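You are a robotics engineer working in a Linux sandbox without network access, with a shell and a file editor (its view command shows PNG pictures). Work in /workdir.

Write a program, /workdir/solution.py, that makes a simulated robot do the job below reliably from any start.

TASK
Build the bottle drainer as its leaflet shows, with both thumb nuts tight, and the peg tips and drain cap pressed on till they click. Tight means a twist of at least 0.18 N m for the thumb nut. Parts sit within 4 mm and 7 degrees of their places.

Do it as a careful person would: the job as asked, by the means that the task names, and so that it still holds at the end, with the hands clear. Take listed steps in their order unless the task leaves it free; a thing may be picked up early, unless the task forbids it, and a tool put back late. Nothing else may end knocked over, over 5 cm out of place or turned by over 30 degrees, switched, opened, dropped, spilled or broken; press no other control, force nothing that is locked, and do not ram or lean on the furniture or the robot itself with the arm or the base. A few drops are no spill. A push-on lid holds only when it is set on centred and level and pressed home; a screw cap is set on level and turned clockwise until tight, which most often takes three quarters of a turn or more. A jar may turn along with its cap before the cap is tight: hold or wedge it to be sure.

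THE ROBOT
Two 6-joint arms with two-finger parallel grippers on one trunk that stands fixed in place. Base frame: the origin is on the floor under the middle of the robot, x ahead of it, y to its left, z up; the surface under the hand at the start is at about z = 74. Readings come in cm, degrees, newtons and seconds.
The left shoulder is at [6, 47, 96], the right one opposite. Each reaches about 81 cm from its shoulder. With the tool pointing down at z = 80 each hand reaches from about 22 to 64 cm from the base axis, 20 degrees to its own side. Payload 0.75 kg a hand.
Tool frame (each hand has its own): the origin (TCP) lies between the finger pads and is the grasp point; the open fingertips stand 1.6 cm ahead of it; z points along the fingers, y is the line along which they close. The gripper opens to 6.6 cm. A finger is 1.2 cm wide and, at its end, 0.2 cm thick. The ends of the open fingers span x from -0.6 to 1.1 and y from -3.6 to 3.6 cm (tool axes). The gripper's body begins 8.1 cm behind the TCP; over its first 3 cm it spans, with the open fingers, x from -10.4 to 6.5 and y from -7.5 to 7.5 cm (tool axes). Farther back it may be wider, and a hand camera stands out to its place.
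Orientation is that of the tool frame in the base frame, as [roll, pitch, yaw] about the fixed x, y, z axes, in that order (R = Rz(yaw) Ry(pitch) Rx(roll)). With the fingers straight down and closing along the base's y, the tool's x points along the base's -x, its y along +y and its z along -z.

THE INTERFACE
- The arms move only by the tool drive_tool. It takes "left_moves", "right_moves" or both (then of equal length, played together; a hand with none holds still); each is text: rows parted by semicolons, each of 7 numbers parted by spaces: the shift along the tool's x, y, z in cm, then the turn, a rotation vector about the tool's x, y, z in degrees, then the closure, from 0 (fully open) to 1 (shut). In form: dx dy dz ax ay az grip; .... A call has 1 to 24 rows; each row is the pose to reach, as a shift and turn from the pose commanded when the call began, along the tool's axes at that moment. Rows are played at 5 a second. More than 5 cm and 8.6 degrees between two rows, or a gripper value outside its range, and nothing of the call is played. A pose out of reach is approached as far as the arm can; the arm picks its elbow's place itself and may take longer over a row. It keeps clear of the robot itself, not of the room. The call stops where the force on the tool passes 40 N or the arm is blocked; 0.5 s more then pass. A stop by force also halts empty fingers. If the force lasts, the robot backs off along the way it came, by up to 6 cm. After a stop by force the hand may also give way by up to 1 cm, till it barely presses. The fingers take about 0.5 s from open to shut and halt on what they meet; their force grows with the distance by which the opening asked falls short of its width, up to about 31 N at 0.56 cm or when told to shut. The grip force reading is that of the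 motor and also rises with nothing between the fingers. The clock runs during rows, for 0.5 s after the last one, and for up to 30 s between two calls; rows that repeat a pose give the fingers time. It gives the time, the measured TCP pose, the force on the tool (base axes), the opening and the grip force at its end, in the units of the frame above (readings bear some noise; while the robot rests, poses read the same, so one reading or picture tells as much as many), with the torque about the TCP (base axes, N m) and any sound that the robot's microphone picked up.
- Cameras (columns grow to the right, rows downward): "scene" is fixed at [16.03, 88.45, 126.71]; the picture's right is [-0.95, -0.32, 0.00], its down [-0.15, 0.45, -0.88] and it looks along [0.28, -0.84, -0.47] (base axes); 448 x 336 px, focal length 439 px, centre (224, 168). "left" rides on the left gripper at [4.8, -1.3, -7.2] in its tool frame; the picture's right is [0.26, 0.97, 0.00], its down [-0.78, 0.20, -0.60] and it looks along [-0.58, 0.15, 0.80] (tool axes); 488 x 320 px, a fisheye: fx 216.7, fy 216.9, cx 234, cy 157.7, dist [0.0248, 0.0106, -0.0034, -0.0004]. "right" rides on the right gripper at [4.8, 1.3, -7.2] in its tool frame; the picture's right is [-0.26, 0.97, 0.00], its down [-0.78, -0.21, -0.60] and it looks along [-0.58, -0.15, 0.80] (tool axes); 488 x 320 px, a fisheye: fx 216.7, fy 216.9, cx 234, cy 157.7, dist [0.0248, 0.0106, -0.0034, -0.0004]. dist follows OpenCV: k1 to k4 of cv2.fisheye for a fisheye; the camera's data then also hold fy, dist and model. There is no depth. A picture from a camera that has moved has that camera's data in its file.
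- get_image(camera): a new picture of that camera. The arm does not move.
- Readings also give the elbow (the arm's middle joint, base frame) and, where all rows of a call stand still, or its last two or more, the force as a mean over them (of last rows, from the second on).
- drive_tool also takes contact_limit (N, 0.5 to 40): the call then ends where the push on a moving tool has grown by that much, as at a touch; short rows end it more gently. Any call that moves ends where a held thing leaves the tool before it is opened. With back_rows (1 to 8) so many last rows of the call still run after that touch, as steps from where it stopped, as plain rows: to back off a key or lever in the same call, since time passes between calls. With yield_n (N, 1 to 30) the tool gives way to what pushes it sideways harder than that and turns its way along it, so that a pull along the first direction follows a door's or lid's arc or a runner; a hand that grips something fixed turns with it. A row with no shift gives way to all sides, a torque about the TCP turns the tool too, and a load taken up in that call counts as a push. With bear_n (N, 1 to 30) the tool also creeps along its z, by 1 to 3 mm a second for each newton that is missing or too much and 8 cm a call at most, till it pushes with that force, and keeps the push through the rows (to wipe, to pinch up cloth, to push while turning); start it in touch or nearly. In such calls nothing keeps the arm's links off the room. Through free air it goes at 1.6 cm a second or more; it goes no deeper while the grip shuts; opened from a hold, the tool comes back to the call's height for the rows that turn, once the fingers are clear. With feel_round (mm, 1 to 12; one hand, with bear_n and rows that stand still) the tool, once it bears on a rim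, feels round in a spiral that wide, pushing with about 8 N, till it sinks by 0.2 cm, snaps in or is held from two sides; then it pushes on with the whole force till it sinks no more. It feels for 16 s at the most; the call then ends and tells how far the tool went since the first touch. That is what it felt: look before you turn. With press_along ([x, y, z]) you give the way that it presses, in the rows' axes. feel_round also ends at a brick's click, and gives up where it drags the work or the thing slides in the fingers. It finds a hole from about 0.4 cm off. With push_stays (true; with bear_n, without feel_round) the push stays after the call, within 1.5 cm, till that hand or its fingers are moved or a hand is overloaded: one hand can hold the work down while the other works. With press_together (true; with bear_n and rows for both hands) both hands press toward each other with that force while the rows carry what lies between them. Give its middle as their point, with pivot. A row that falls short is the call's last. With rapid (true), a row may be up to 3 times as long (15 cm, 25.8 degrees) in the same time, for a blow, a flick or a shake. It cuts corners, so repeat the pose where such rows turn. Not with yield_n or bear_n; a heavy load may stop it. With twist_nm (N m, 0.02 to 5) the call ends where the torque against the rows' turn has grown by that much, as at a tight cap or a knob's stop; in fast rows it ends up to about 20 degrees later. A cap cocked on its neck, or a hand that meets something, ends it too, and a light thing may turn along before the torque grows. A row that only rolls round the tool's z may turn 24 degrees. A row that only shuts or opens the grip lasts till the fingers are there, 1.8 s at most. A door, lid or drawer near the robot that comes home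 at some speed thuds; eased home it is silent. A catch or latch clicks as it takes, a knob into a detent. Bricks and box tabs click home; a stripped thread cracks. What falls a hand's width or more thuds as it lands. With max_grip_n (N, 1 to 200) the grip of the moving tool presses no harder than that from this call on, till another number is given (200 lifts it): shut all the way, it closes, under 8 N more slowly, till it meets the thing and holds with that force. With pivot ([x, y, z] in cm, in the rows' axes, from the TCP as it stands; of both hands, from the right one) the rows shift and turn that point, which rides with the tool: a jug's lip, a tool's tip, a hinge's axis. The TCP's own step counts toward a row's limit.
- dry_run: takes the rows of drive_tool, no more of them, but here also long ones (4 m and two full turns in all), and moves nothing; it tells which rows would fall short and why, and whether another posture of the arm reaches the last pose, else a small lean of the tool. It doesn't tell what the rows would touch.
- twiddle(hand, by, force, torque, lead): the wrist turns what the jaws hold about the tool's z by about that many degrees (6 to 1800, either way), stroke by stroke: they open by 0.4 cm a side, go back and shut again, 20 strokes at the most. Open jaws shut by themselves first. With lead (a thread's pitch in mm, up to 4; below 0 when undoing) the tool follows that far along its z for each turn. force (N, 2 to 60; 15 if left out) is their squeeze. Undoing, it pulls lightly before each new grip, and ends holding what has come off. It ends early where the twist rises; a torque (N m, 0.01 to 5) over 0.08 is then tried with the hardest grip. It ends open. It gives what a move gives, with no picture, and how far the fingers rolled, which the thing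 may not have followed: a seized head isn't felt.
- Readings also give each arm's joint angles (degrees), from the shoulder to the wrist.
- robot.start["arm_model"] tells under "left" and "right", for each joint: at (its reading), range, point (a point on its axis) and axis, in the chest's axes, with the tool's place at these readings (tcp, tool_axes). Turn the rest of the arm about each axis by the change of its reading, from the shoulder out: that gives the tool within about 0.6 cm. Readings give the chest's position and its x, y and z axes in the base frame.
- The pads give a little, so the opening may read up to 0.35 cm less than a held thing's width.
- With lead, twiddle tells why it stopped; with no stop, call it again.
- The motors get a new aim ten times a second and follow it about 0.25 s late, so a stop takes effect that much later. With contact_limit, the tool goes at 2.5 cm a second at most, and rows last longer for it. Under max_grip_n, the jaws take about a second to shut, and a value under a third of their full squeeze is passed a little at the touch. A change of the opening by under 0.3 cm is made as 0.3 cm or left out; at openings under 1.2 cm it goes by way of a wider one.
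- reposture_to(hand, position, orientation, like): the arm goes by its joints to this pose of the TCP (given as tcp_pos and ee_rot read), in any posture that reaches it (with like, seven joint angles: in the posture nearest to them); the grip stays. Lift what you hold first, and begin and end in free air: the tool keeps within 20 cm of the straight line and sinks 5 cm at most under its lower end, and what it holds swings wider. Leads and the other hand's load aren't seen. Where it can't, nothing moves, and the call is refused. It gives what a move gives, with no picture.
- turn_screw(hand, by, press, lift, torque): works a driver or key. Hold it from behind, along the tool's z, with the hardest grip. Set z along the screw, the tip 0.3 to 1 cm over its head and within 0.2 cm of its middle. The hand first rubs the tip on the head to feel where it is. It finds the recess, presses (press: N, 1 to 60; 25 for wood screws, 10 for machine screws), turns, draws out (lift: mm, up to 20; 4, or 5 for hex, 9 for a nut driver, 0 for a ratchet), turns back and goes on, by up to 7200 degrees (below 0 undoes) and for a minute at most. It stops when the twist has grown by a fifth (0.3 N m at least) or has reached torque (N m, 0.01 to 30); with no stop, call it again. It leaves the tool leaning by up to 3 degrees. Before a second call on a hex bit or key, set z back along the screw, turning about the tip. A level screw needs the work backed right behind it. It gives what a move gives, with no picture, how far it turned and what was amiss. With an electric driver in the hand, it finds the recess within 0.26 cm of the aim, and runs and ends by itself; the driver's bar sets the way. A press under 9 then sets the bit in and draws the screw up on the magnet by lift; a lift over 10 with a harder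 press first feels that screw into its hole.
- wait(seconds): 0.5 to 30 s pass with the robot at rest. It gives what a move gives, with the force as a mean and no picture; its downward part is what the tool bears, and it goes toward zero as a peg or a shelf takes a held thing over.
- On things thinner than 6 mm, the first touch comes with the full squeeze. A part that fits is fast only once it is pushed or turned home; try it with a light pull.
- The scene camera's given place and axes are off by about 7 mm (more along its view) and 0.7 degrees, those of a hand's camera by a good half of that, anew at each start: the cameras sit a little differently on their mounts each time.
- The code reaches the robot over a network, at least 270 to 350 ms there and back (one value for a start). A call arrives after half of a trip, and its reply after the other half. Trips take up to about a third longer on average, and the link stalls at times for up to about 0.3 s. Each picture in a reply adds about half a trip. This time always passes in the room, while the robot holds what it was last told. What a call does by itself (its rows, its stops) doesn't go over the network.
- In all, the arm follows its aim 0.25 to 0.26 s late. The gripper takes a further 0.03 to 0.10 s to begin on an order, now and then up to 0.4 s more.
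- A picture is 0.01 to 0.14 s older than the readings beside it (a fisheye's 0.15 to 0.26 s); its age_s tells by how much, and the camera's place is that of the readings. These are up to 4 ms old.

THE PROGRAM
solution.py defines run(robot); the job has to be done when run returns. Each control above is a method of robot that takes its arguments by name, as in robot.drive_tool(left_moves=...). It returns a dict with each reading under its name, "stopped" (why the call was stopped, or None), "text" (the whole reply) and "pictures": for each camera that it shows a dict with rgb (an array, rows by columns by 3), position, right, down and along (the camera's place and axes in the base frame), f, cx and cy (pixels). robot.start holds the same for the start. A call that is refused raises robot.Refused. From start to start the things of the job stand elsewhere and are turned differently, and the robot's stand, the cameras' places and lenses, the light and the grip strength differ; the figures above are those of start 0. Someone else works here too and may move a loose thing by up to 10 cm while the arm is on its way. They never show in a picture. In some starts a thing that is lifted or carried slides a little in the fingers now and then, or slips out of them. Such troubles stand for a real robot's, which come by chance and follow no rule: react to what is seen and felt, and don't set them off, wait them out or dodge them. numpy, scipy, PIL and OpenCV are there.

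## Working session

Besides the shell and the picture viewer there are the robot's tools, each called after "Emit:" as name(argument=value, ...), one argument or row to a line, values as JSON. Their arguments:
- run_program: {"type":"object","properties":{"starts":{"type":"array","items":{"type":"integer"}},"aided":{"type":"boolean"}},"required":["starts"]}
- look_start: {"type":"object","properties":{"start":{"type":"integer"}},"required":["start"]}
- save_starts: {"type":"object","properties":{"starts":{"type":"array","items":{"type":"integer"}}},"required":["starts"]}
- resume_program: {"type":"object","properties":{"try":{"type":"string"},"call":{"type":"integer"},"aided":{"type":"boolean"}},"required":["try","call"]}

Start 0 reads:
t: 0.0
left_tcp_pos: [36.1, 21.1, 105.96]
left_ee_rot: [179.7, -0.4, 179.9]
left_wrist_force: [-0.6, 1.0, -0.8]
left_wrist_torque: [-0.03, 0.02, 0.0]
left_width: 6.61
left_finger_force: 0.1
left_joint angles: [40.7, 7.7, 0.0, 80.4, 0.1, 92.5, 40.5]
left_elbow: [13.5, 40.51, 124.91]
right_tcp_pos: [34.22, -9.17, 101.32]
right_ee_rot: [-179.3, -0.5, -180.0]
right_wrist_force: [-0.3, 0.0, -0.9]
right_wrist_torque: [0.0, -0.01, -0.02]
right_width: 6.61
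right_finger_force: 0.1
right_joint angles: [53.3, 23.6, 0.0, 66.0, 0.0, 91.2, 53.2]
right_elbow: [16.5, -33.01, 121.09]
chest position: [0.02, 0.01, 96.0]
chest axes: [[1.0, 0.0, 0.0], [0.0, 1.0, 0.0], [0.0, 0.0, 1.0]]
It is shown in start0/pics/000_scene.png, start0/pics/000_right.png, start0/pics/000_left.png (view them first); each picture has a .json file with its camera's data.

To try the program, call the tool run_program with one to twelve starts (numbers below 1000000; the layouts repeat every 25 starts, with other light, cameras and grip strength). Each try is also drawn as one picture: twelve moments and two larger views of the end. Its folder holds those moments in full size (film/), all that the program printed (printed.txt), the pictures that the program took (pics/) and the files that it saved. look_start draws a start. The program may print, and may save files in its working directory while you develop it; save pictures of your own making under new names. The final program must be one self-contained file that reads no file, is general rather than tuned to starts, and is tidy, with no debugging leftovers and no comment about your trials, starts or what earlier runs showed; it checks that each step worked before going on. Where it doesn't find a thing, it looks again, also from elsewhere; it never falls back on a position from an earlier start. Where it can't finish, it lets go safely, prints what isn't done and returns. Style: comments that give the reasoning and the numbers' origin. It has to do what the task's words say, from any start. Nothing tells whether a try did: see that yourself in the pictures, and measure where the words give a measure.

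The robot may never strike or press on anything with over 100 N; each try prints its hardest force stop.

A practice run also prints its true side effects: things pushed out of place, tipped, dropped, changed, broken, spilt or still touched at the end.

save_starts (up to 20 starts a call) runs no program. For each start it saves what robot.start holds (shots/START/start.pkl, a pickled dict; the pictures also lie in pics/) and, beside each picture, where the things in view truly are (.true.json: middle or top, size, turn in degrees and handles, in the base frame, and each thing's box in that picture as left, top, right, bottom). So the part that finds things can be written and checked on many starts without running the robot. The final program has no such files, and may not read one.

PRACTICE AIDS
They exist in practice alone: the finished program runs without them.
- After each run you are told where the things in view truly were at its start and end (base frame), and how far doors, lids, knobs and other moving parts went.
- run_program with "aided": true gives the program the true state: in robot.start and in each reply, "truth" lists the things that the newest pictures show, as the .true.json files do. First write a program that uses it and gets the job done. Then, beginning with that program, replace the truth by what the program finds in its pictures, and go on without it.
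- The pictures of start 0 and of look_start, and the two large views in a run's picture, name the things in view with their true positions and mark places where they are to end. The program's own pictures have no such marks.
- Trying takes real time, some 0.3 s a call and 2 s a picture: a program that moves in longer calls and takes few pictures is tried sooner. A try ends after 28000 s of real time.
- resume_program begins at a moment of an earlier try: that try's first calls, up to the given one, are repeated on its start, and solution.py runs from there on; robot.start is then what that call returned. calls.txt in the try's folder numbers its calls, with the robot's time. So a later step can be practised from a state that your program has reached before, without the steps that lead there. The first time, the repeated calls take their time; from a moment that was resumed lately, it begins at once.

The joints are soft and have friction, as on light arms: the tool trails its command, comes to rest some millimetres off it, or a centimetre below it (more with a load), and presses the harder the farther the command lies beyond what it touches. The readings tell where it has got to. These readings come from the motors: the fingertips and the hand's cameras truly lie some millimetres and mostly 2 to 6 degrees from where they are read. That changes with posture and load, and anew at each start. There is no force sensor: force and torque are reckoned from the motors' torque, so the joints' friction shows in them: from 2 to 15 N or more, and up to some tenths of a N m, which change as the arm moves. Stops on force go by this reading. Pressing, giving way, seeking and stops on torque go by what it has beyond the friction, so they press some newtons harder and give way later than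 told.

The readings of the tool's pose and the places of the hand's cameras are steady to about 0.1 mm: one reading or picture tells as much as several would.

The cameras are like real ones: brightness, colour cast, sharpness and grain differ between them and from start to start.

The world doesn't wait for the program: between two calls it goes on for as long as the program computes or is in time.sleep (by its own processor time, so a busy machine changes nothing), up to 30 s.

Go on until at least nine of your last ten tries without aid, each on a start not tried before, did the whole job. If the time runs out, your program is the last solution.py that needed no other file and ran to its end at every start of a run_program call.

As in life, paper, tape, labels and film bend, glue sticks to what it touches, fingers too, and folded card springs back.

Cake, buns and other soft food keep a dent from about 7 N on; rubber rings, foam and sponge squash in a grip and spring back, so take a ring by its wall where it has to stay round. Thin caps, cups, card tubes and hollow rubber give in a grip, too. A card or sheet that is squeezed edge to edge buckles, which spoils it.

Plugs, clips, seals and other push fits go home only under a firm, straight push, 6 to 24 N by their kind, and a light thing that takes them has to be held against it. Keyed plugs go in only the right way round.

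```bash
cd /workdir && ls -laR . | head -50 && cat start0/pics/*.json && nproc && free -g && python3 -c "import cv2, scipy, numpy; print(cv2.__version__, scipy.__version__, numpy.__version__)"
```

```text
.:
total 16
drwxr-xr-x  4 agent agent 4096 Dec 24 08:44 .
drwxr-xr-x 22 root  root  4096 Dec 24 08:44 ..
drwxr-xr-x  2 agent agent 4096 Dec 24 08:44 pics
drwxr-xr-x  3 agent agent 4096 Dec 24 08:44 start0

./pics:
total 8
drwxr-xr-x 2 agent agent 4096 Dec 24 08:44 .
drwxr-xr-x 4 agent agent 4096 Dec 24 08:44 ..

./start0:
total 12
drwxr-xr-x 3 agent agent 4096 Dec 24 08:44 .
drwxr-xr-x 4 agent agent 4096 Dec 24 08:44 ..
drwxr-xr-x 2 agent agent 4096 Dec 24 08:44 pics

./start0/pics:
total 780
drwxr-xr-x 2 agent agent   4096 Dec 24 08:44 .
drwxr-xr-x 3 agent agent   4096 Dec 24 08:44 ..
-rw-r--r-- 1 agent agent    271 Jan  1  1970 000_left.json
-rw-r--r-- 1 agent agent 232383 Jan  1  1970 000_left.png
-rw-r--r-- 1 agent agent    273 Jan  1  1970 000_right.json
-rw-r--r-- 1 agent agent 256416 Jan  1  1970 000_right.png
-rw-r--r-- 1 agent agent    195 Jan  1  1970 000_scene.json
-rw-r--r-- 1 agent agent 284632 Jan  1  1970 000_scene.png
{"position": [31.26, 19.88, 113.12], "right": [-0.2544, 0.967, 0.0083], "down": [0.7804, 0.2003, 0.5924], "along": [0.5711, 0.1572, -0.8056], "f": 216.7, "cx": 234.0, "cy": 157.7, "fy": 216.9, "dist": [0.0248, 0.0106, -0.0034, -0.0004], "model": "fisheye", "age_s": 0.17}{"position": [29.42, -7.74, 108.7], "right": [0.2551, 0.9668, -0.0127], "down": [0.7812, -0.1984, 0.592], "along": [0.5697, -0.1608, -0.8059], "f": 216.7, "cx": 234.0, "cy": 157.7, "fy": 216.9, "dist": [0.0248, 0.0106, -0.0034, -0.0004], "model": "fisheye", "age_s": 0.168}{"position": [16.03, 88.45, 126.71], "right": [-0.9485, -0.3168, 0.0], "down": [-0.149, 0.4461, -0.8825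], "along": [0.2796, -0.837, -0.4703], "f": 439.2, "cx": 224.0, "cy": 168.0, "age_s": 0.105}2
               total        used        free      shared  buff/cache   available
Mem:               3           0           3           0           0           3
Swap:              0           0           0
4.12.0 1.16.1 2.3.5
```

View /workdir/start0/pics/000_scene.png

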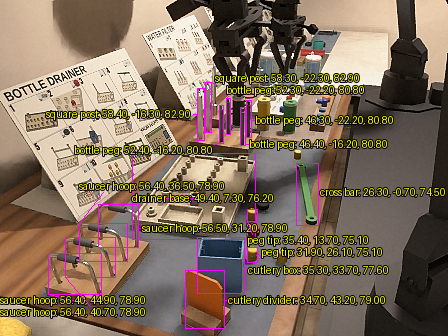

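View /workdir/start0/pics/000_right.png

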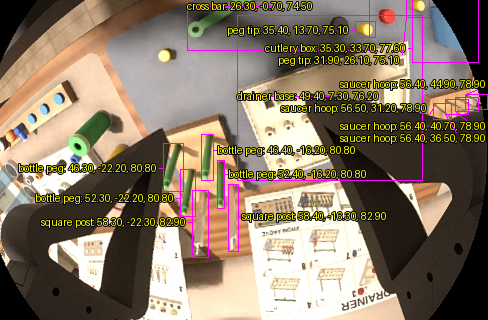

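View /workdir/start0/pics/000_left.png

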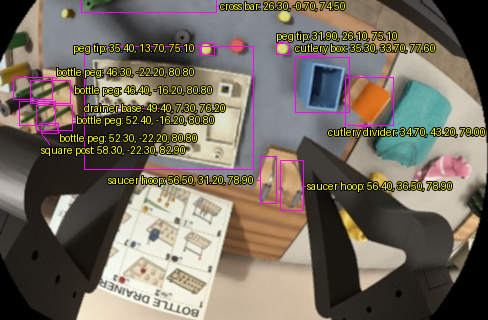

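Emit:
save_starts(
  starts=[0,1,2,3,4,5,6,7,8,9],
)

```text
shots/0: start.pkl, pics/000_scene.true.json, pics/000_right.true.json, pics/000_left.true.json
shots/1: start.pkl, pics/000_scene.true.json, pics/000_right.true.json, pics/000_left.true.json
shots/2: start.pkl, pics/000_scene.true.json, pics/000_right.true.json, pics/000_left.true.json
shots/3: start.pkl, pics/000_scene.true.json, pics/000_right.true.json, pics/000_left.true.json
shots/4: start.pkl, pics/000_scene.true.json, pics/000_right.true.json, pics/000_left.true.json
shots/5: start.pkl, pics/000_scene.true.json, pics/000_right.true.json, pics/000_left.true.json
shots/6: start.pkl, pics/000_scene.true.json, pics/000_right.true.json, pics/000_left.true.json
shots/7: start.pkl, pics/000_scene.true.json, pics/000_right.true.json, pics/000_left.true.json
shots/8: start.pkl, pics/000_scene.true.json, pics/000_right.true.json, pics/000_left.true.json
shots/9: start.pkl, pics/000_scene.true.json, pics/000_right.true.json, pics/000_left.true.json
```

```bash
cd /workdir && ls shots/0/pics && for c in scene left right; do echo $c; cat shots/0/pics/000_$c.true.json; echo; done; python3 -c "
import pickle
s=pickle.load(open('shots/0/start.pkl','rb'))
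for k,v in s.items():
    if k!='pictures': print(k,':',v)
for k,v in s['pictures'].items(): print(k,{a:(b if a!='rgb' else b.shape) for a,b in v.items()})
"
```

```text
000_left.json
000_left.png
000_left.true.json
000_right.json
000_right.png
000_right.true.json
000_scene.json
000_scene.png
000_scene.true.json
scene
{"time_s": 0.0, "things": [{"name": "drainer base", "centre": [49.4, 7.3, 76.2], "size": [32.0, 20.0, 4.4], "yaw": 95.0, "tilt": 0, "foot_top_z": [74.0, 78.4], "box": [132, 153, 255, 239]}, {"name": "saucer hoop", "centre": [56.4, 44.9, 78.9], "size": [8.3, 1.2, 9.1], "yaw": 0.0, "tilt": 9, "foot_top_z": [74.3, 83.5], "box": [48, 253, 101, 294]}, {"name": "bottle peg", "centre": [46.4, -16.2, 80.8], "size": [1.2, 1.2, 12.9], "yaw": -90.0, "tilt": 0, "foot_top_z": [74.4, 87.3], "box": [240, 107, 245, 145]}, {"name": "saucer hoop", "centre": [56.4, 40.7, 78.9], "size": [8.3, 1.2, 9.1], "yaw": 0.0, "tilt": 9, "foot_top_z": [74.3, 83.5], "box": [65, 237, 115, 277]}, {"name": "bottle peg", "centre": [46.3, -22.2, 80.8], "size": [1.2, 1.2, 12.9], "yaw": -90.0, "tilt": 0, "foot_top_z": [74.4, 87.3], "box": [246, 100, 251, 137]}, {"name": "saucer hoop", "centre": [56.4, 36.5, 78.9], "size": [8.3, 1.2, 9.1], "yaw": 0.0, "tilt": 9, "foot_top_z": [74.3, 83.5], "box": [79, 223, 127, 261]}, {"name": "bottle peg", "centre": [52.4, -16.2, 80.8], "size": [1.2, 1.2, 12.9], "yaw": -90.0, "tilt": 0, "foot_top_z": [74.4, 87.3], "box": [219, 105, 223, 143]}, {"name": "saucer hoop", "centre": [56.5, 31.2, 78.9], "size": [8.3, 1.2, 9.1], "yaw": 0.0, "tilt": 9, "foot_top_z": [74.3, 83.5], "box": [98, 204, 138, 247]}, {"name": "bottle peg", "centre": [52.3, -22.2, 80.8], "size": [1.2, 1.2, 12.9], "yaw": -90.0, "tilt": 0, "foot_top_z": [74.4, 87.3], "box": [226, 98, 230, 134]}, {"name":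 "square post", "centre": [58.4, -16.3, 82.9], "size": [1.2, 1.2, 17.0], "yaw": -90.0, "tilt": 0, "foot_top_z": [74.4, 91.4], "box": [197, 88, 204, 140]}, {"name": "square post", "centre": [58.3, -22.3, 82.9], "size": [1.2, 1.2, 17.0], "yaw": -90.0, "tilt": 0, "foot_top_z": [74.4, 91.4], "box": [205, 82, 211, 132]}, {"name": "cross bar", "centre": [26.3, -0.7, 74.5], "size": [26.2, 2.2, 1.0], "yaw": 105.0, "tilt": 0, "foot_top_z": [74.0, 75.0], "box": [296, 163, 318, 225]}, {"name": "cutlery box", "centre": [35.3, 33.7, 77.6], "size": [5.2, 7.2, 7.2], "yaw": 103.0, "tilt": 0, "foot_top_z": [74.0, 81.2], "box": [197, 237, 244, 293]}, {"name": "cutlery divider", "centre": [34.7, 43.2, 79.0], "size": [0.4, 6.4, 9.0], "yaw": -104.0, "tilt": 3, "foot_top_z": [74.5, 83.5], "box": [185, 270, 224, 328]}, {"name": "peg tip", "centre": [31.9, 26.1, 75.1], "size": [1.9, 1.9, 2.2], "yaw": 131.0, "tilt": 0, "foot_top_z": [74.0, 76.2], "box": [247, 247, 257, 262]}, {"name": "peg tip", "centre": [35.4, 13.7, 75.1], "size": [1.9, 1.9, 2.2], "yaw": 157.0, "tilt": 0, "foot_top_z": [74.0, 76.2], "box": [247, 209, 257, 221]}]}
left
{"time_s": 0.0, "things": [{"name": "drainer base", "centre": [49.4, 7.3, 76.2], "size": [32.0, 20.0, 4.4], "yaw": 95.0, "tilt": 0, "foot_top_z": [74.0, 78.4], "box": [84, 46, 253, 169]}, {"name": "saucer hoop", "centre": [56.4, 44.9, 78.9], "size": [8.3, 1.2, 9.1], "yaw": 0.0, "tilt": 9, "foot_top_z": [74.3, 83.5]}, {"name": "bottle peg", "centre": [46.4, -16.2, 80.8], "size": [1.2, 1.2, 12.9], "yaw": -90.0, "tilt": 0, "foot_top_z": [74.4, 87.3], "box": [30, 80, 70, 103]}, {"name": "saucer hoop", "centre": [56.4, 40.7, 78.9], "size": [8.3, 1.2, 9.1], "yaw": 0.0, "tilt": 9, "foot_top_z": [74.3, 83.5]}, {"name": "bottle peg", "centre": [46.3, -22.2, 80.8], "size":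 [1.2, 1.2, 12.9], "yaw": -90.0, "tilt": 0, "foot_top_z": [74.4, 87.3], "box": [13, 77, 52, 99]}, {"name": "saucer hoop", "centre": [56.4, 36.5, 78.9], "size": [8.3, 1.2, 9.1], "yaw": 0.0, "tilt": 9, "foot_top_z": [74.3, 83.5], "box": [280, 160, 303, 210]}, {"name": "bottle peg", "centre": [52.4, -16.2, 80.8], "size": [1.2, 1.2, 12.9], "yaw": -90.0, "tilt": 0, "foot_top_z": [74.4, 87.3], "box": [36, 105, 72, 130]}, {"name": "saucer hoop", "centre": [56.5, 31.2, 78.9], "size": [8.3, 1.2, 9.1], "yaw": 0.0, "tilt": 9, "foot_top_z": [74.3, 83.5], "box": [260, 156, 276, 203]}, {"name": "bottle peg", "centre": [52.3, -22.2, 80.8], "size": [1.2, 1.2, 12.9], "yaw": -90.0, "tilt": 0, "foot_top_z": [74.4, 87.3], "box": [19, 101, 55, 125]}, {"name": "square post", "centre": [58.4, -16.3, 82.9], "size": [1.2, 1.2, 17.0], "yaw": -90.0, "tilt": 0, "foot_top_z": [74.4, 91.4]}, {"name": "square post", "centre": [58.3, -22.3, 82.9], "size": [1.2, 1.2, 17.0], "yaw": -90.0, "tilt": 0, "foot_top_z": [74.4, 91.4], "box": [41, 123, 58, 133]}, {"name": "cross bar", "centre": [26.3, -0.7, 74.5], "size": [26.2, 2.2, 1.0], "yaw": 105.0, "tilt": 0, "foot_top_z": [74.0, 75.0], "box": [81, -28, 216, 12]}, {"name": "cutlery box", "centre": [35.3, 33.7, 77.6], "size": [5.2, 7.2, 7.2], "yaw": 103.0, "tilt": 0, "foot_top_z": [74.0, 81.2], "box": [295, 57, 349, 112]}, {"name": "cutlery divider", "centre": [34.7, 43.2, 79.0], "size": [0.4, 6.4, 9.0], "yaw": -104.0, "tilt": 3, "foot_top_z": [74.5, 83.5], "box": [345, 77, 393, 125]}, {"name": "peg tip", "centre": [31.9, 26.1, 75.1], "size": [1.9, 1.9, 2.2], "yaw": 131.0, "tilt": 0, "foot_top_z": [74.0, 76.2], "box": [276, 43, 289, 54]}, {"name": "peg tip", "centre": [35.4, 13.7, 75.1], "size": [1.9, 1.9, 2.2], "yaw": 157.0, "tilt": 0, "foot_top_z": [74.0, 76.2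], "box": [201, 43, 214, 55]}]}
right
{"time_s": 0.0, "things": [{"name": "drainer base", "centre": [49.4, 7.3, 76.2], "size": [32.0, 20.0, 4.4], "yaw": 95.0, "tilt": 0, "foot_top_z": [74.0, 78.4], "box": [237, 15, 422, 180]}, {"name": "saucer hoop", "centre": [56.4, 44.9, 78.9], "size": [8.3, 1.2, 9.1], "yaw": 0.0, "tilt": 9, "foot_top_z": [74.3, 83.5], "box": [465, 94, 487, 109]}, {"name": "bottle peg", "centre": [46.4, -16.2, 80.8], "size": [1.2, 1.2, 12.9], "yaw": -90.0, "tilt": 0, "foot_top_z": [74.4, 87.3], "box": [201, 134, 213, 180]}, {"name": "saucer hoop", "centre": [56.4, 40.7, 78.9], "size": [8.3, 1.2, 9.1], "yaw": 0.0, "tilt": 9, "foot_top_z": [74.3, 83.5], "box": [455, 97, 478, 111]}, {"name": "bottle peg", "centre": [46.3, -22.2, 80.8], "size": [1.2, 1.2, 12.9], "yaw": -90.0, "tilt": 0, "foot_top_z": [74.4, 87.3], "box": [163, 143, 183, 191]}, {"name": "saucer hoop", "centre": [56.4, 36.5, 78.9], "size": [8.3, 1.2, 9.1], "yaw": 0.0, "tilt": 9, "foot_top_z": [74.3, 83.5], "box": [445, 99, 468, 114]}, {"name": "bottle peg", "centre": [52.4, -16.2, 80.8], "size": [1.2, 1.2, 12.9], "yaw": -90.0, "tilt": 0, "foot_top_z": [74.4, 87.3], "box": [217, 160, 224, 208]}, {"name": "saucer hoop", "centre": [56.5, 31.2, 78.9], "size": [8.3, 1.2, 9.1], "yaw": 0.0, "tilt": 9, "foot_top_z": [74.3, 83.5], "box": [433, 103, 451, 119]}, {"name": "bottle peg", "centre": [52.3, -22.2, 80.8], "size": [1.2, 1.2, 12.9], "yaw": -90.0, "tilt": 0, "foot_top_z": [74.4, 87.3], "box": [180, 169, 195, 216]}, {"name": "square post", "centre": [58.4, -16.3, 82.9], "size": [1.2, 1.2, 17.0], "yaw": -90.0, "tilt": 0, "foot_top_z": [74.4, 91.4], "box": [228, 184, 238, 251]}, {"name": "square post", "centre": [58.3, -22.3, 82.9], "size": [1.2, 1.2, 17.0], "yaw": -90.0, "tilt": 0, "foot_top_z": [74.4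, 91.4], "box": [192, 190, 208, 257]}, {"name": "cross bar", "centre": [26.3, -0.7, 74.5], "size": [26.2, 2.2, 1.0], "yaw": 105.0, "tilt": 0, "foot_top_z": [74.0, 75.0], "box": [187, -62, 369, 50]}, {"name": "cutlery box", "centre": [35.3, 33.7, 77.6], "size": [5.2, 7.2, 7.2], "yaw": 103.0, "tilt": 0, "foot_top_z": [74.0, 81.2], "box": [412, -21, 478, 62]}, {"name": "cutlery divider", "centre": [34.7, 43.2, 79.0], "size": [0.4, 6.4, 9.0], "yaw": -104.0, "tilt": 3, "foot_top_z": [74.5, 83.5]}, {"name": "peg tip", "centre": [31.9, 26.1, 75.1], "size": [1.9, 1.9, 2.2], "yaw": 131.0, "tilt": 0, "foot_top_z": [74.0, 76.2], "box": [406, -6, 429, 17]}, {"name": "peg tip", "centre": [35.4, 13.7, 75.1], "size": [1.9, 1.9, 2.2], "yaw": 157.0, "tilt": 0, "foot_top_z": [74.0, 76.2], "box": [355, 21, 375, 37]}]}
stopped : None
text : t: 0.0
left_tcp_pos: [36.1, 21.1, 105.96]
left_ee_rot: [179.7, -0.4, 179.9]
left_wrist_force: [-0.6, 1.0, -0.8]
left_wrist_torque: [-0.03, 0.02, 0.0]
left_width: 6.61
left_finger_force: 0.1
left_joint angles: [40.7, 7.7, 0.0, 80.4, 0.1, 92.5, 40.5]
left_elbow: [13.5, 40.51, 124.91]
right_tcp_pos: [34.22, -9.17, 101.32]
right_ee_rot: [-179.3, -0.5, -180.0]
right_wrist_force: [-0.3, 0.0, -0.9]
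right_wrist_torque: [0.0, -0.01, -0.02]
right_width: 6.61
right_finger_force: 0.1
right_joint angles: [53.3, 23.6, 0.0, 66.0, 0.0, 91.2, 53.2]
right_elbow: [16.5, -33.01, 121.09]
chest position: [0.02, 0.01, 96.0]
chest axes: [[1.0, 0.0, 0.0], [0.0, 1.0, 0.0], [0.0, 0.0, 1.0]]
t : 0.0
left_tcp_pos : [36.1, 21.1, 105.96]
left_ee_rot : [179.7, -0.4, 179.9]
left_wrist_force : [-0.6, 1.0, -0.8]
left_wrist_torque : [-0.03, 0.02, 0.0]
left_width : 6.61
left_finger_force : 0.1
left_joint angles : [40.7, 7.7, 0.0, 80.4, 0.1, 92.5, 40.5]
left_elbow : [13.5, 40.51, 124.91]
right_tcp_pos : [34.22, -9.17, 101.32]
right_ee_rot : [-179.3, -0.5, -180.0]
right_wrist_force : [-0.3, 0.0, -0.9]
right_wrist_torque : [0.0, -0.01, -0.02]
right_width : 6.61
right_finger_force : 0.1
right_joint angles : [53.3, 23.6, 0.0, 66.0, 0.0, 91.2, 53.2]
right_elbow : [16.5, -33.01, 121.09]
chest position : [0.02, 0.01, 96.0]
chest axes : [[1.0, 0.0, 0.0], [0.0, 1.0, 0.0], [0.0, 0.0, 1.0]]
arm_model : {'left': {'at': [40.68, 7.71, 0.0, 80.36, 0.06, 92.51, 40.53], 'range': [[-175.0, 175.0], [-104.0, 70.0], [0.0, 0.0], [2.0, 178.0], [-175.0, 175.0], [-105.0, 126.0], [-175.0, 175.0]], 'point': [[6.0, 47.0, -4.81], [6.0, 47.0, 0.0], [6.0, 47.0, 0.0], [13.53, 40.53, 28.93], [28.69, 27.5, 29.6], [36.27, 20.99, 29.94], [36.18, 21.05, 19.47]], 'axis': [[0.0, 0.0, -1.0], [0.6518, 0.7584, 0.0], [0.0, 0.0, 0.0], [0.6518, 0.7584, 0.0], [-0.758, 0.6514, -0.0337], [0.6518, 0.7584, -0.0011], [0.0083, -0.0057, 0.9999]], 'slides': [False, False, False, False, False, False, False], 'tcp': [36.11, 21.1, 9.97], 'tool_axes': [[-1.0, 0.0019, 0.0076], [0.0019, 1.0, 0.0057], [-0.0075, 0.0057, -1.0]]}, 'right': {'at': [53.28, 23.62, 0.0, 66.01, 0.04, 91.23, 53.19], 'range': [[-175.0, 175.0], [-104.0, 70.0], [0.0, 0.0], [2.0, 178.0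], [-175.0, 175.0], [-105.0, 126.0], [-175.0, 175.0]], 'point': [[6.0, -47.0, -4.8], [6.0, -47.0, 0.0], [6.0, -47.0, 0.0], [16.45, -32.99, 25.1], [28.41, -16.96, 25.23], [34.39, -8.94, 25.29], [34.29, -9.07, 14.82]], 'axis': [[0.0, 0.0, 1.0], [-0.8015, 0.5979, 0.0], [0.0, 0.0, 0.0], [-0.8015, 0.5979, 0.0], [0.5979, 0.8015, 0.0064], [-0.8015, 0.5979, 0.0007], [-0.0095, -0.0116, -0.9999]], 'slides': [False, False, False, False, False, False, False], 'tcp': [34.21, -9.18, 5.32], 'tool_axes': [[-1.0, -0.0007, 0.0087], [-0.0008, 0.9999, -0.0116], [-0.0087, -0.0116, -0.9999]]}}
scene {'position': array([ 16.03,  88.45, 126.71]), 'right': array([-0.9485, -0.3168,  0.    ]), 'down': array([-0.149 ,  0.4461, -0.8825]), 'along': array([ 0.2796, -0.837 , -0.4703]), 'f': 439.2, 'cx': 224.0, 'cy': 168.0, 'age_s': 0.105, 'rgb': (336, 448, 3)}
right {'position': array([ 29.42,  -7.74, 108.7 ]), 'right': array([ 0.2551,  0.9668, -0.0127]), 'down': array([ 0.7812, -0.1984,  0.592 ]), 'along': array([ 0.5697, -0.1608, -0.8059]), 'f': 216.7, 'cx': 234.0, 'cy': 157.7, 'fy': 216.9, 'dist': array([ 0.0248,  0.0106, -0.0034, -0.0004]), 'model': 'fisheye', 'age_s': 0.168, 'rgb': (320, 488, 3)}
left {'position': array([ 31.26,  19.88, 113.12]), 'right': array([-0.2544,  0.967 ,  0.0083]), 'down': array([0.7804, 0.2003, 0.5924]), 'along': array([ 0.5711,  0.1572, -0.8056]), 'f': 216.7, 'cx': 234.0, 'cy': 157.7, 'fy': 216.9, 'dist': array([ 0.0248,  0.0106, -0.0034, -0.0004]), 'model': 'fisheye', 'age_s': 0.17, 'rgb': (320, 488, 3)}
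```

Emit:
save_starts(
  starts=[10,11,12,13,14,15,16,17,18,19,20,21,22,23,24],
)

```text
shots/10: start.pkl, pics/000_scene.true.json, pics/000_right.true.json, pics/000_left.true.json
shots/11: start.pkl, pics/000_scene.true.json, pics/000_right.true.json, pics/000_left.true.json
shots/12: start.pkl, pics/000_scene.true.json, pics/000_right.true.json, pics/000_left.true.json
shots/13: start.pkl, pics/000_scene.true.json, pics/000_right.true.json, pics/000_left.true.json
shots/14: start.pkl, pics/000_scene.true.json, pics/000_right.true.json, pics/000_left.true.json
shots/15: start.pkl, pics/000_scene.true.json, pics/000_right.true.json, pics/000_left.true.json
shots/16: start.pkl, pics/000_scene.true.json, pics/000_right.true.json, pics/000_left.true.json
shots/17: start.pkl, pics/000_scene.true.json, pics/000_right.true.json, pics/000_left.true.json
shots/18: start.pkl, pics/000_scene.true.json, pics/000_right.true.json, pics/000_left.true.json
shots/19: start.pkl, pics/000_scene.true.json, pics/000_right.true.json, pics/000_left.true.json
shots/20: start.pkl, pics/000_scene.true.json, pics/000_right.true.json, pics/000_left.true.json
shots/21: start.pkl, pics/000_scene.true.json, pics/000_right.true.json, pics/000_left.true.json
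shots/22: start.pkl, pics/000_scene.true.json, pics/000_right.true.json, pics/000_left.true.json
shots/23: start.pkl, pics/000_scene.true.json, pics/000_right.true.json, pics/000_left.true.json
shots/24: start.pkl, pics/000_scene.true.json, pics/000_right.true.json, pics/000_left.true.json
```

```bash
cd /workdir && mkdir -p v && python3 -c "
from PIL import Image
for s in [0]:
  for c in ['scene','left','right']:
    im=Image.open(f'shots/{s}/pics/000_{c}.png'); im.resize((im.width*3,im.height*3),Image.LANCZOS).save(f'v/{s}_{c}.png')
W=Image.new('RGB',(448*4,336*3))
for i in range(12):
    W.paste(Image.open(f'shots/{i+1}/pics/000_scene.png'),(448*(i%4),336*(i//4)))
W.save('v/m1.png')
W=Image.new('RGB',(448*4,336*3))
for i in range(12):
    W.paste(Image.open(f'shots/{i+13}/pics/000_scene.png'),(448*(i%4),336*(i//4)))
W.save('v/m2.png')
"
```

```text
(no output)
```

View /workdir/v/0_scene.png

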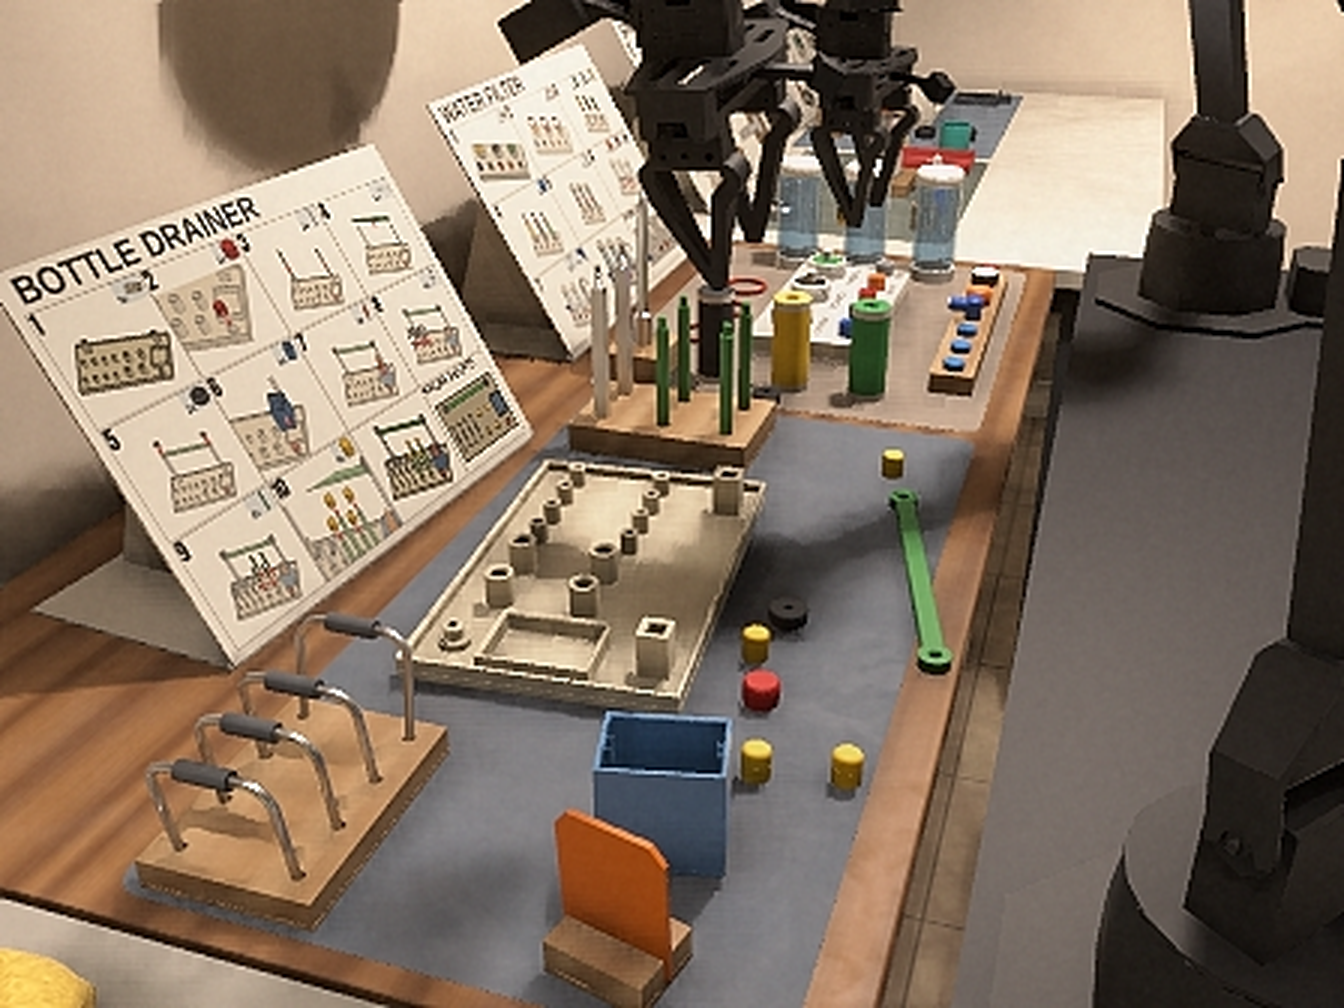

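View /workdir/v/0_left.png

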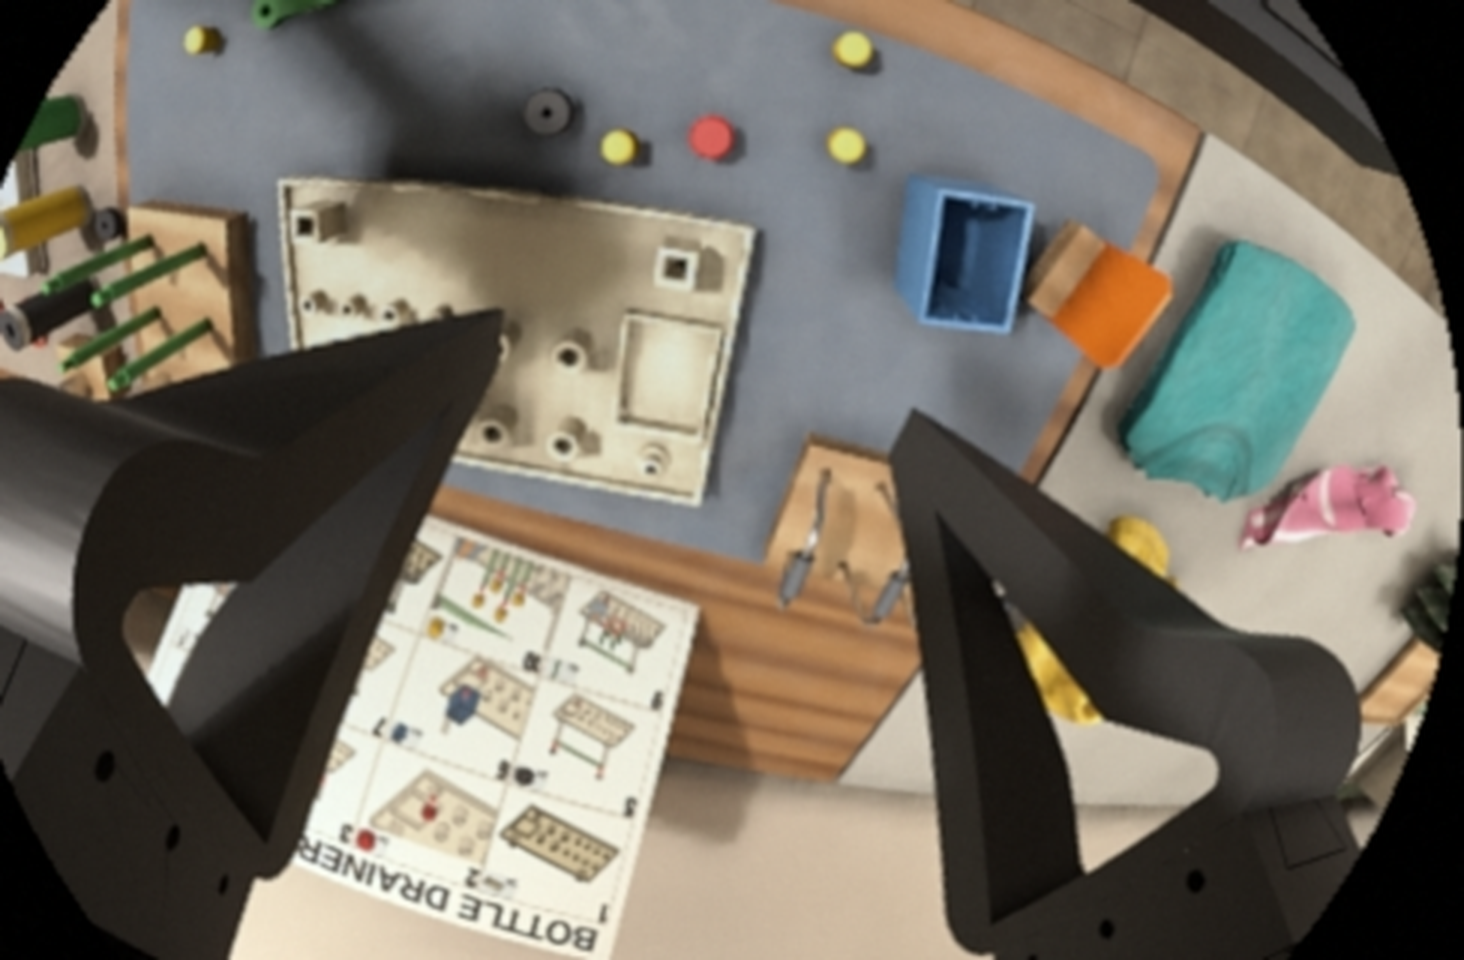

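View /workdir/v/m1.png

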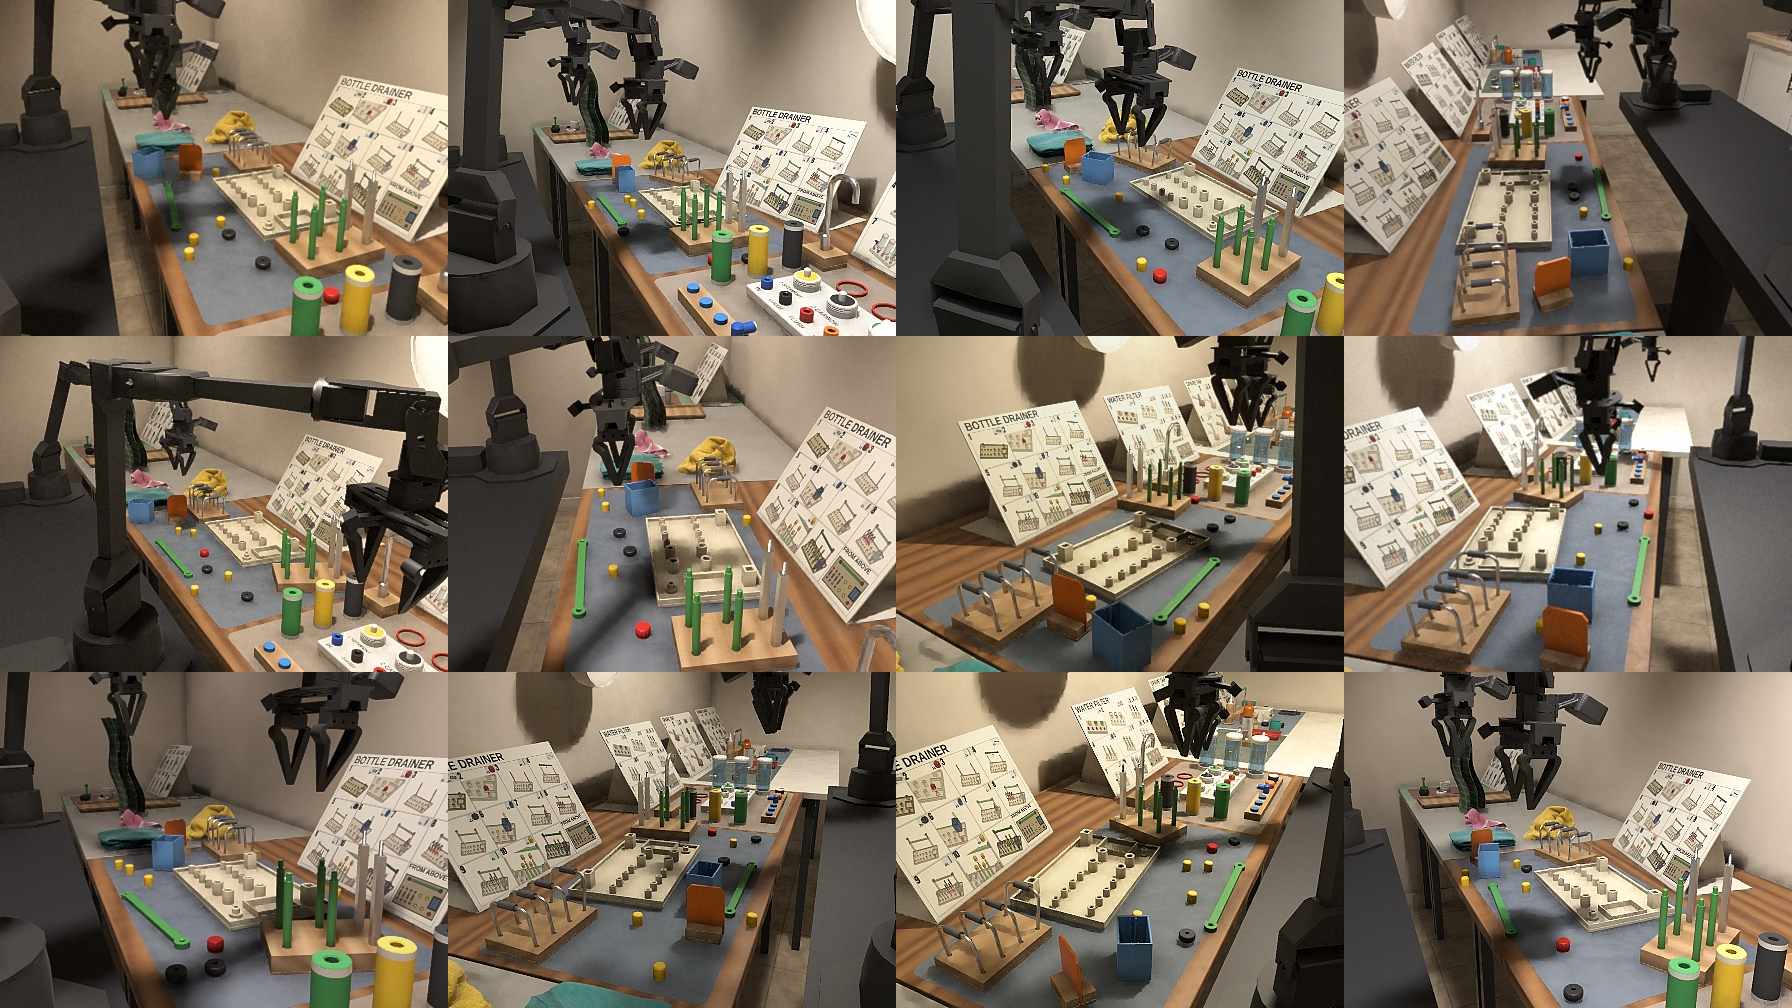

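```bash
cd /workdir && cat > tt.py <<'E'
import json,pickle,sys
def truth(s):
    out=[]
    for c in ['scene','left','right']:
        for t in json.load(open(f'shots/{s}/pics/000_{c}.true.json'))['things']:
            if not any(o['name']==t['name'] and o['centre']==t['centre'] for o in out): out.append(t)
    return out
if __name__=='__main__':
  names={}
  for s in range(25):
    T=truth(s)
    d={}
    for t in T:
        d.setdefault(t['name'],[]).append(t); names.setdefault(t['name'],set()).add(tuple(t['size']))
    f=lambda t:'(%.0f,%.0f|%.0f)'%(t['centre'][0],t['centre'][1],t['yaw'])
    print(s,'z',d['drainer base'][0]['foot_top_z'][0],' '.join(n.split()[-1]+':'+''.join(f(t) for t in (v if n not in('saucer hoop','bottle peg') else v[:1])) for n,v in sorted(d.items())))
  print(names)
  print(set(k for s in range(25) for t in truth(s) for k in t))
E
python3 tt.py
```

```text
0 z 74.0 peg:(46,-16|-90) bar:(26,-1|105) box:(35,34|103) divider:(35,43|-104) base:(49,7|95) tip:(32,26|131)(35,14|157) hoop:(56,45|0) post:(58,-16|-90)(58,-22|-90)
1 z 74.0 peg:(51,-14|-85) bar:(34,14|-97) box:(32,36|-57) divider:(42,30|-114) base:(57,7|-88) tip:(34,-5|95)(49,29|-131) hoop:(61,41|-1) post:(63,-13|-85)(63,-19|-85)
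2 z 74.0 peg:(48,-14|-88) bar:(37,13|-89) box:(47,33|175) divider:(49,42|-112) base:(59,8|-90) tip:(44,19|126)(44,5|-43) hoop:(64,42|24) post:(60,-14|-88)(60,-20|-88)
3 z 74.0 peg:(48,-32|-78) bar:(37,2|-84) box:(47,17|36) divider:(44,27|-90) base:(63,-6|-85) tip:(38,19|-118)(37,-23|60) hoop:(62,28|19) post:(59,-29|-78)(61,-35|-78)
4 z 74.0 peg:(52,-17|-94) bar:(35,0|-93) box:(42,28|-88) divider:(49,36|-72) base:(59,6|-91) tip:(34,29|-90)(51,29|-34) hoop:(61,39|5) post:(64,-18|-94)(63,-24|-94)
5 z 74.0 peg:(54,-18|-114) bar:(32,4|-90) box:(33,37|53) divider:(44,31|-105) base:(58,5|-95) tip:(44,17|4)(40,21|162) hoop:(56,40|-4) post:(65,-23|-114)(63,-28|-114)
6 z 74.0 peg:(44,-10|-88) bar:(25,10|-86) box:(38,37|-71) divider:(39,48|-107) base:(49,14|-88) tip:(27,48|-139)(29,39|0) hoop:(58,50|3) post:(56,-10|-88)(56,-16|-88)
7 z 74.0 peg:(55,-22|-86) bar:(34,9|-88) box:(33,32|-108) divider:(44,31|-88) base:(50,3|-97) tip:(28,15|99)(29,22|-68) hoop:(55,40|1) post:(67,-21|-86)(67,-27|-86)
8 z 74.0 peg:(53,-19|-107) bar:(30,9|-91) box:(40,27|-86) divider:(38,39|-97) base:(58,4|98) tip:(40,20|140)(40,-5|-163) hoop:(57,40|-1) post:(64,-22|-107)(63,-28|-107)
9 z 74.0 peg:(44,-23|-110) bar:(28,-6|99) box:(39,23|-39) divider:(44,33|-72) base:(48,-1|-89) tip:(32,12|-8)(30,21|-169) hoop:(58,35|-2) post:(55,-28|-110)(53,-33|-110)
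10 z 74.0 peg:(54,-22|-85) bar:(32,4|-90) box:(38,13|180) divider:(35,25|-86) base:(56,4|-86) tip:(38,38|39)(47,25|-141) hoop:(62,40|-5) post:(66,-21|-85)(67,-27|-85)
11 z 74.0 peg:(46,-9|-106) bar:(25,7|92) box:(33,34|-151) divider:(38,44|-124) base:(52,13|-85) tip:(30,12|-135)(36,1|154) hoop:(55,48|-4) post:(58,-12|-106)(56,-18|-106)
12 z 74.0 peg:(55,-16|-64) bar:(37,16|-98) box:(41,38|-18) divider:(42,48|-79) base:(59,14|-92) tip:(49,39|-172)(45,22|-135) hoop:(62,48|13) post:(66,-10|-64)(68,-16|-64)
13 z 74.0 peg:(43,-18|-77) bar:(29,8|-91) box:(34,28|66) divider:(38,38|-68) base:(52,8|-90) tip:(26,27|110)(30,38|174) hoop:(52,45|2) post:(55,-15|-77)(56,-21|-77)
14 z 74.0 peg:(48,-18|-90) bar:(30,5|-88) box:(36,24|-170) divider:(42,34|-61) base:(55,2|-91) tip:(43,23|177)(69,16|102) hoop:(61,39|-9) post:(60,-18|-90)(60,-24|-90)
15 z 74.0 peg:(52,-21|-93) bar:(27,4|-96) box:(30,22|86) divider:(42,30|-106) base:(48,4|-90) tip:(37,38|-10)(41,-19|56) hoop:(58,40|2) post:(64,-22|-93)(64,-28|-93)
16 z 74.0 peg:(55,-7|-104) bar:(30,8|80) box:(36,31|178) divider:(32,41|-96) base:(54,15|-90) tip:(38,13|-112)(39,7|-71) hoop:(57,48|2) post:(66,-10|-104)(65,-16|-104)
17 z 74.0 peg:(54,-9|-98) bar:(32,14|-89) box:(46,38|-151) divider:(33,35|-125) base:(54,14|-93) tip:(71,42|163)(36,4|79) hoop:(58,47|-4) post:(66,-10|-98)(65,-16|-98)
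18 z 74.0 peg:(50,-17|-90) bar:(34,6|86) box:(39,27|138) divider:(46,38|-76) base:(54,4|-90) tip:(30,22|-75)(69,14|178) hoop:(59,37|2) post:(62,-17|-90)(62,-23|-90)
19 z 74.0 peg:(48,-12|-68) bar:(36,11|-96) box:(44,37|-88) divider:(36,45|-107) base:(55,15|-87) tip:(44,49|-72)(70,27|0) hoop:(58,49|5) post:(60,-8|-68)(62,-13|-68)
20 z 74.0 peg:(50,-12|-99) bar:(38,10|-90) box:(51,32|-84) divider:(52,44|-79) base:(62,10|-94) tip:(37,-6|-142)(50,38|171) hoop:(62,45|5) post:(62,-14|-99)(61,-19|-99)
21 z 74.0 peg:(56,-34|-84) bar:(35,-2|97) box:(43,15|-157) divider:(51,28|-88) base:(62,-7|-95) tip:(52,19|155)(38,26|106) hoop:(63,28|15) post:(68,-32|-84)(68,-38|-84)
22 z 74.0 peg:(47,-14|-80) bar:(29,7|-113) box:(32,28|-96) divider:(30,42|-91) base:(48,10|-90) tip:(40,38|119)(42,32|52) hoop:(53,43|-2) post:(59,-12|-80)(60,-18|-80)
23 z 74.0 peg:(48,-28|-92) bar:(34,-3|-98) box:(33,24|23) divider:(42,21|-80) base:(54,-6|-90) tip:(66,11|89)(41,14|162) hoop:(54,28|-3) post:(60,-29|-92)(60,-35|-92)
24 z 74.0 peg:(39,-10|-104) bar:(25,22|92) box:(39,35|-77) divider:(37,49|-85) base:(51,13|-88) tip:(39,42|-65)(28,41|-35) hoop:(58,48|-12) post:(51,-13|-104)(50,-18|-104)
{'drainer base': {(32.0, 20.0, 4.4)}, 'saucer hoop': {(8.3, 1.2, 9.1)}, 'bottle peg': {(1.2, 1.2, 12.9)}, 'square post': {(1.2, 1.2, 17.0)}, 'cross bar': {(26.2, 2.2, 1.0)}, 'cutlery box': {(5.2, 7.2, 7.2)}, 'cutlery divider': {(0.4, 6.4, 9.0)}, 'peg tip': {(1.9, 1.9, 2.2)}}
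{'yaw', 'box', 'tilt', 'foot_top_z', 'size', 'centre', 'name'}
```

Emit:
look_start(
  start=3,
)

```text
t: 0.0
left_tcp_pos: [28.73, 4.09, 105.87]
left_ee_rot: [179.2, -0.3, -180.0]
left_wrist_force: [-0.2, -0.8, 0.3]
left_wrist_torque: [-0.03, 0.0, -0.01]
left_width: 6.6
left_finger_force: 0.0
left_joint angles: [62.1, 28.4, 0.0, 49.4, 0.0, 103.0, 62.0]
left_elbow: [15.1, 29.68, 119.5]
right_tcp_pos: [36.83, -19.83, 100.75]
right_ee_rot: [-179.5, -0.5, -179.9]
right_wrist_force: [-0.3, 0.7, 0.1]
right_wrist_torque: [0.01, 0.04, -0.03]
right_width: 6.6
right_finger_force: 0.1
right_joint angles: [41.4, 11.0, 0.0, 85.9, 0.0, 83.9, 41.3]
right_elbow: [14.7, -39.39, 124.3]
chest position: [-0.01, 0.02, 95.98]
chest axes: [[1.0, 0.0, 0.0], [0.0, 1.0, 0.0], [0.0, 0.0, 1.0]]
pictures: runs/003_start3/pics/000_scene.png, runs/003_start3/pics/000_right.png, runs/003_start3/pics/000_left.png
```

```bash
cd /workdir && python3 -c "
from PIL import Image
W=Image.new('RGB',(488*2+448*2,640*2))
for i,c in enumerate(['left','right']):
    im=Image.open(f'runs/003_start3/pics/000_{c}.png'); W.paste(im.resize((im.width*2,im.height*2),Image.LANCZOS),(0,640*i))
im=Image.open(f'runs/003_start3/pics/000_scene.png'); W.paste(im.resize((im.width*2,im.height*2),Image.LANCZOS),(976,0))
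W.save('v/a.png')
"
```

```text
(no output)
```

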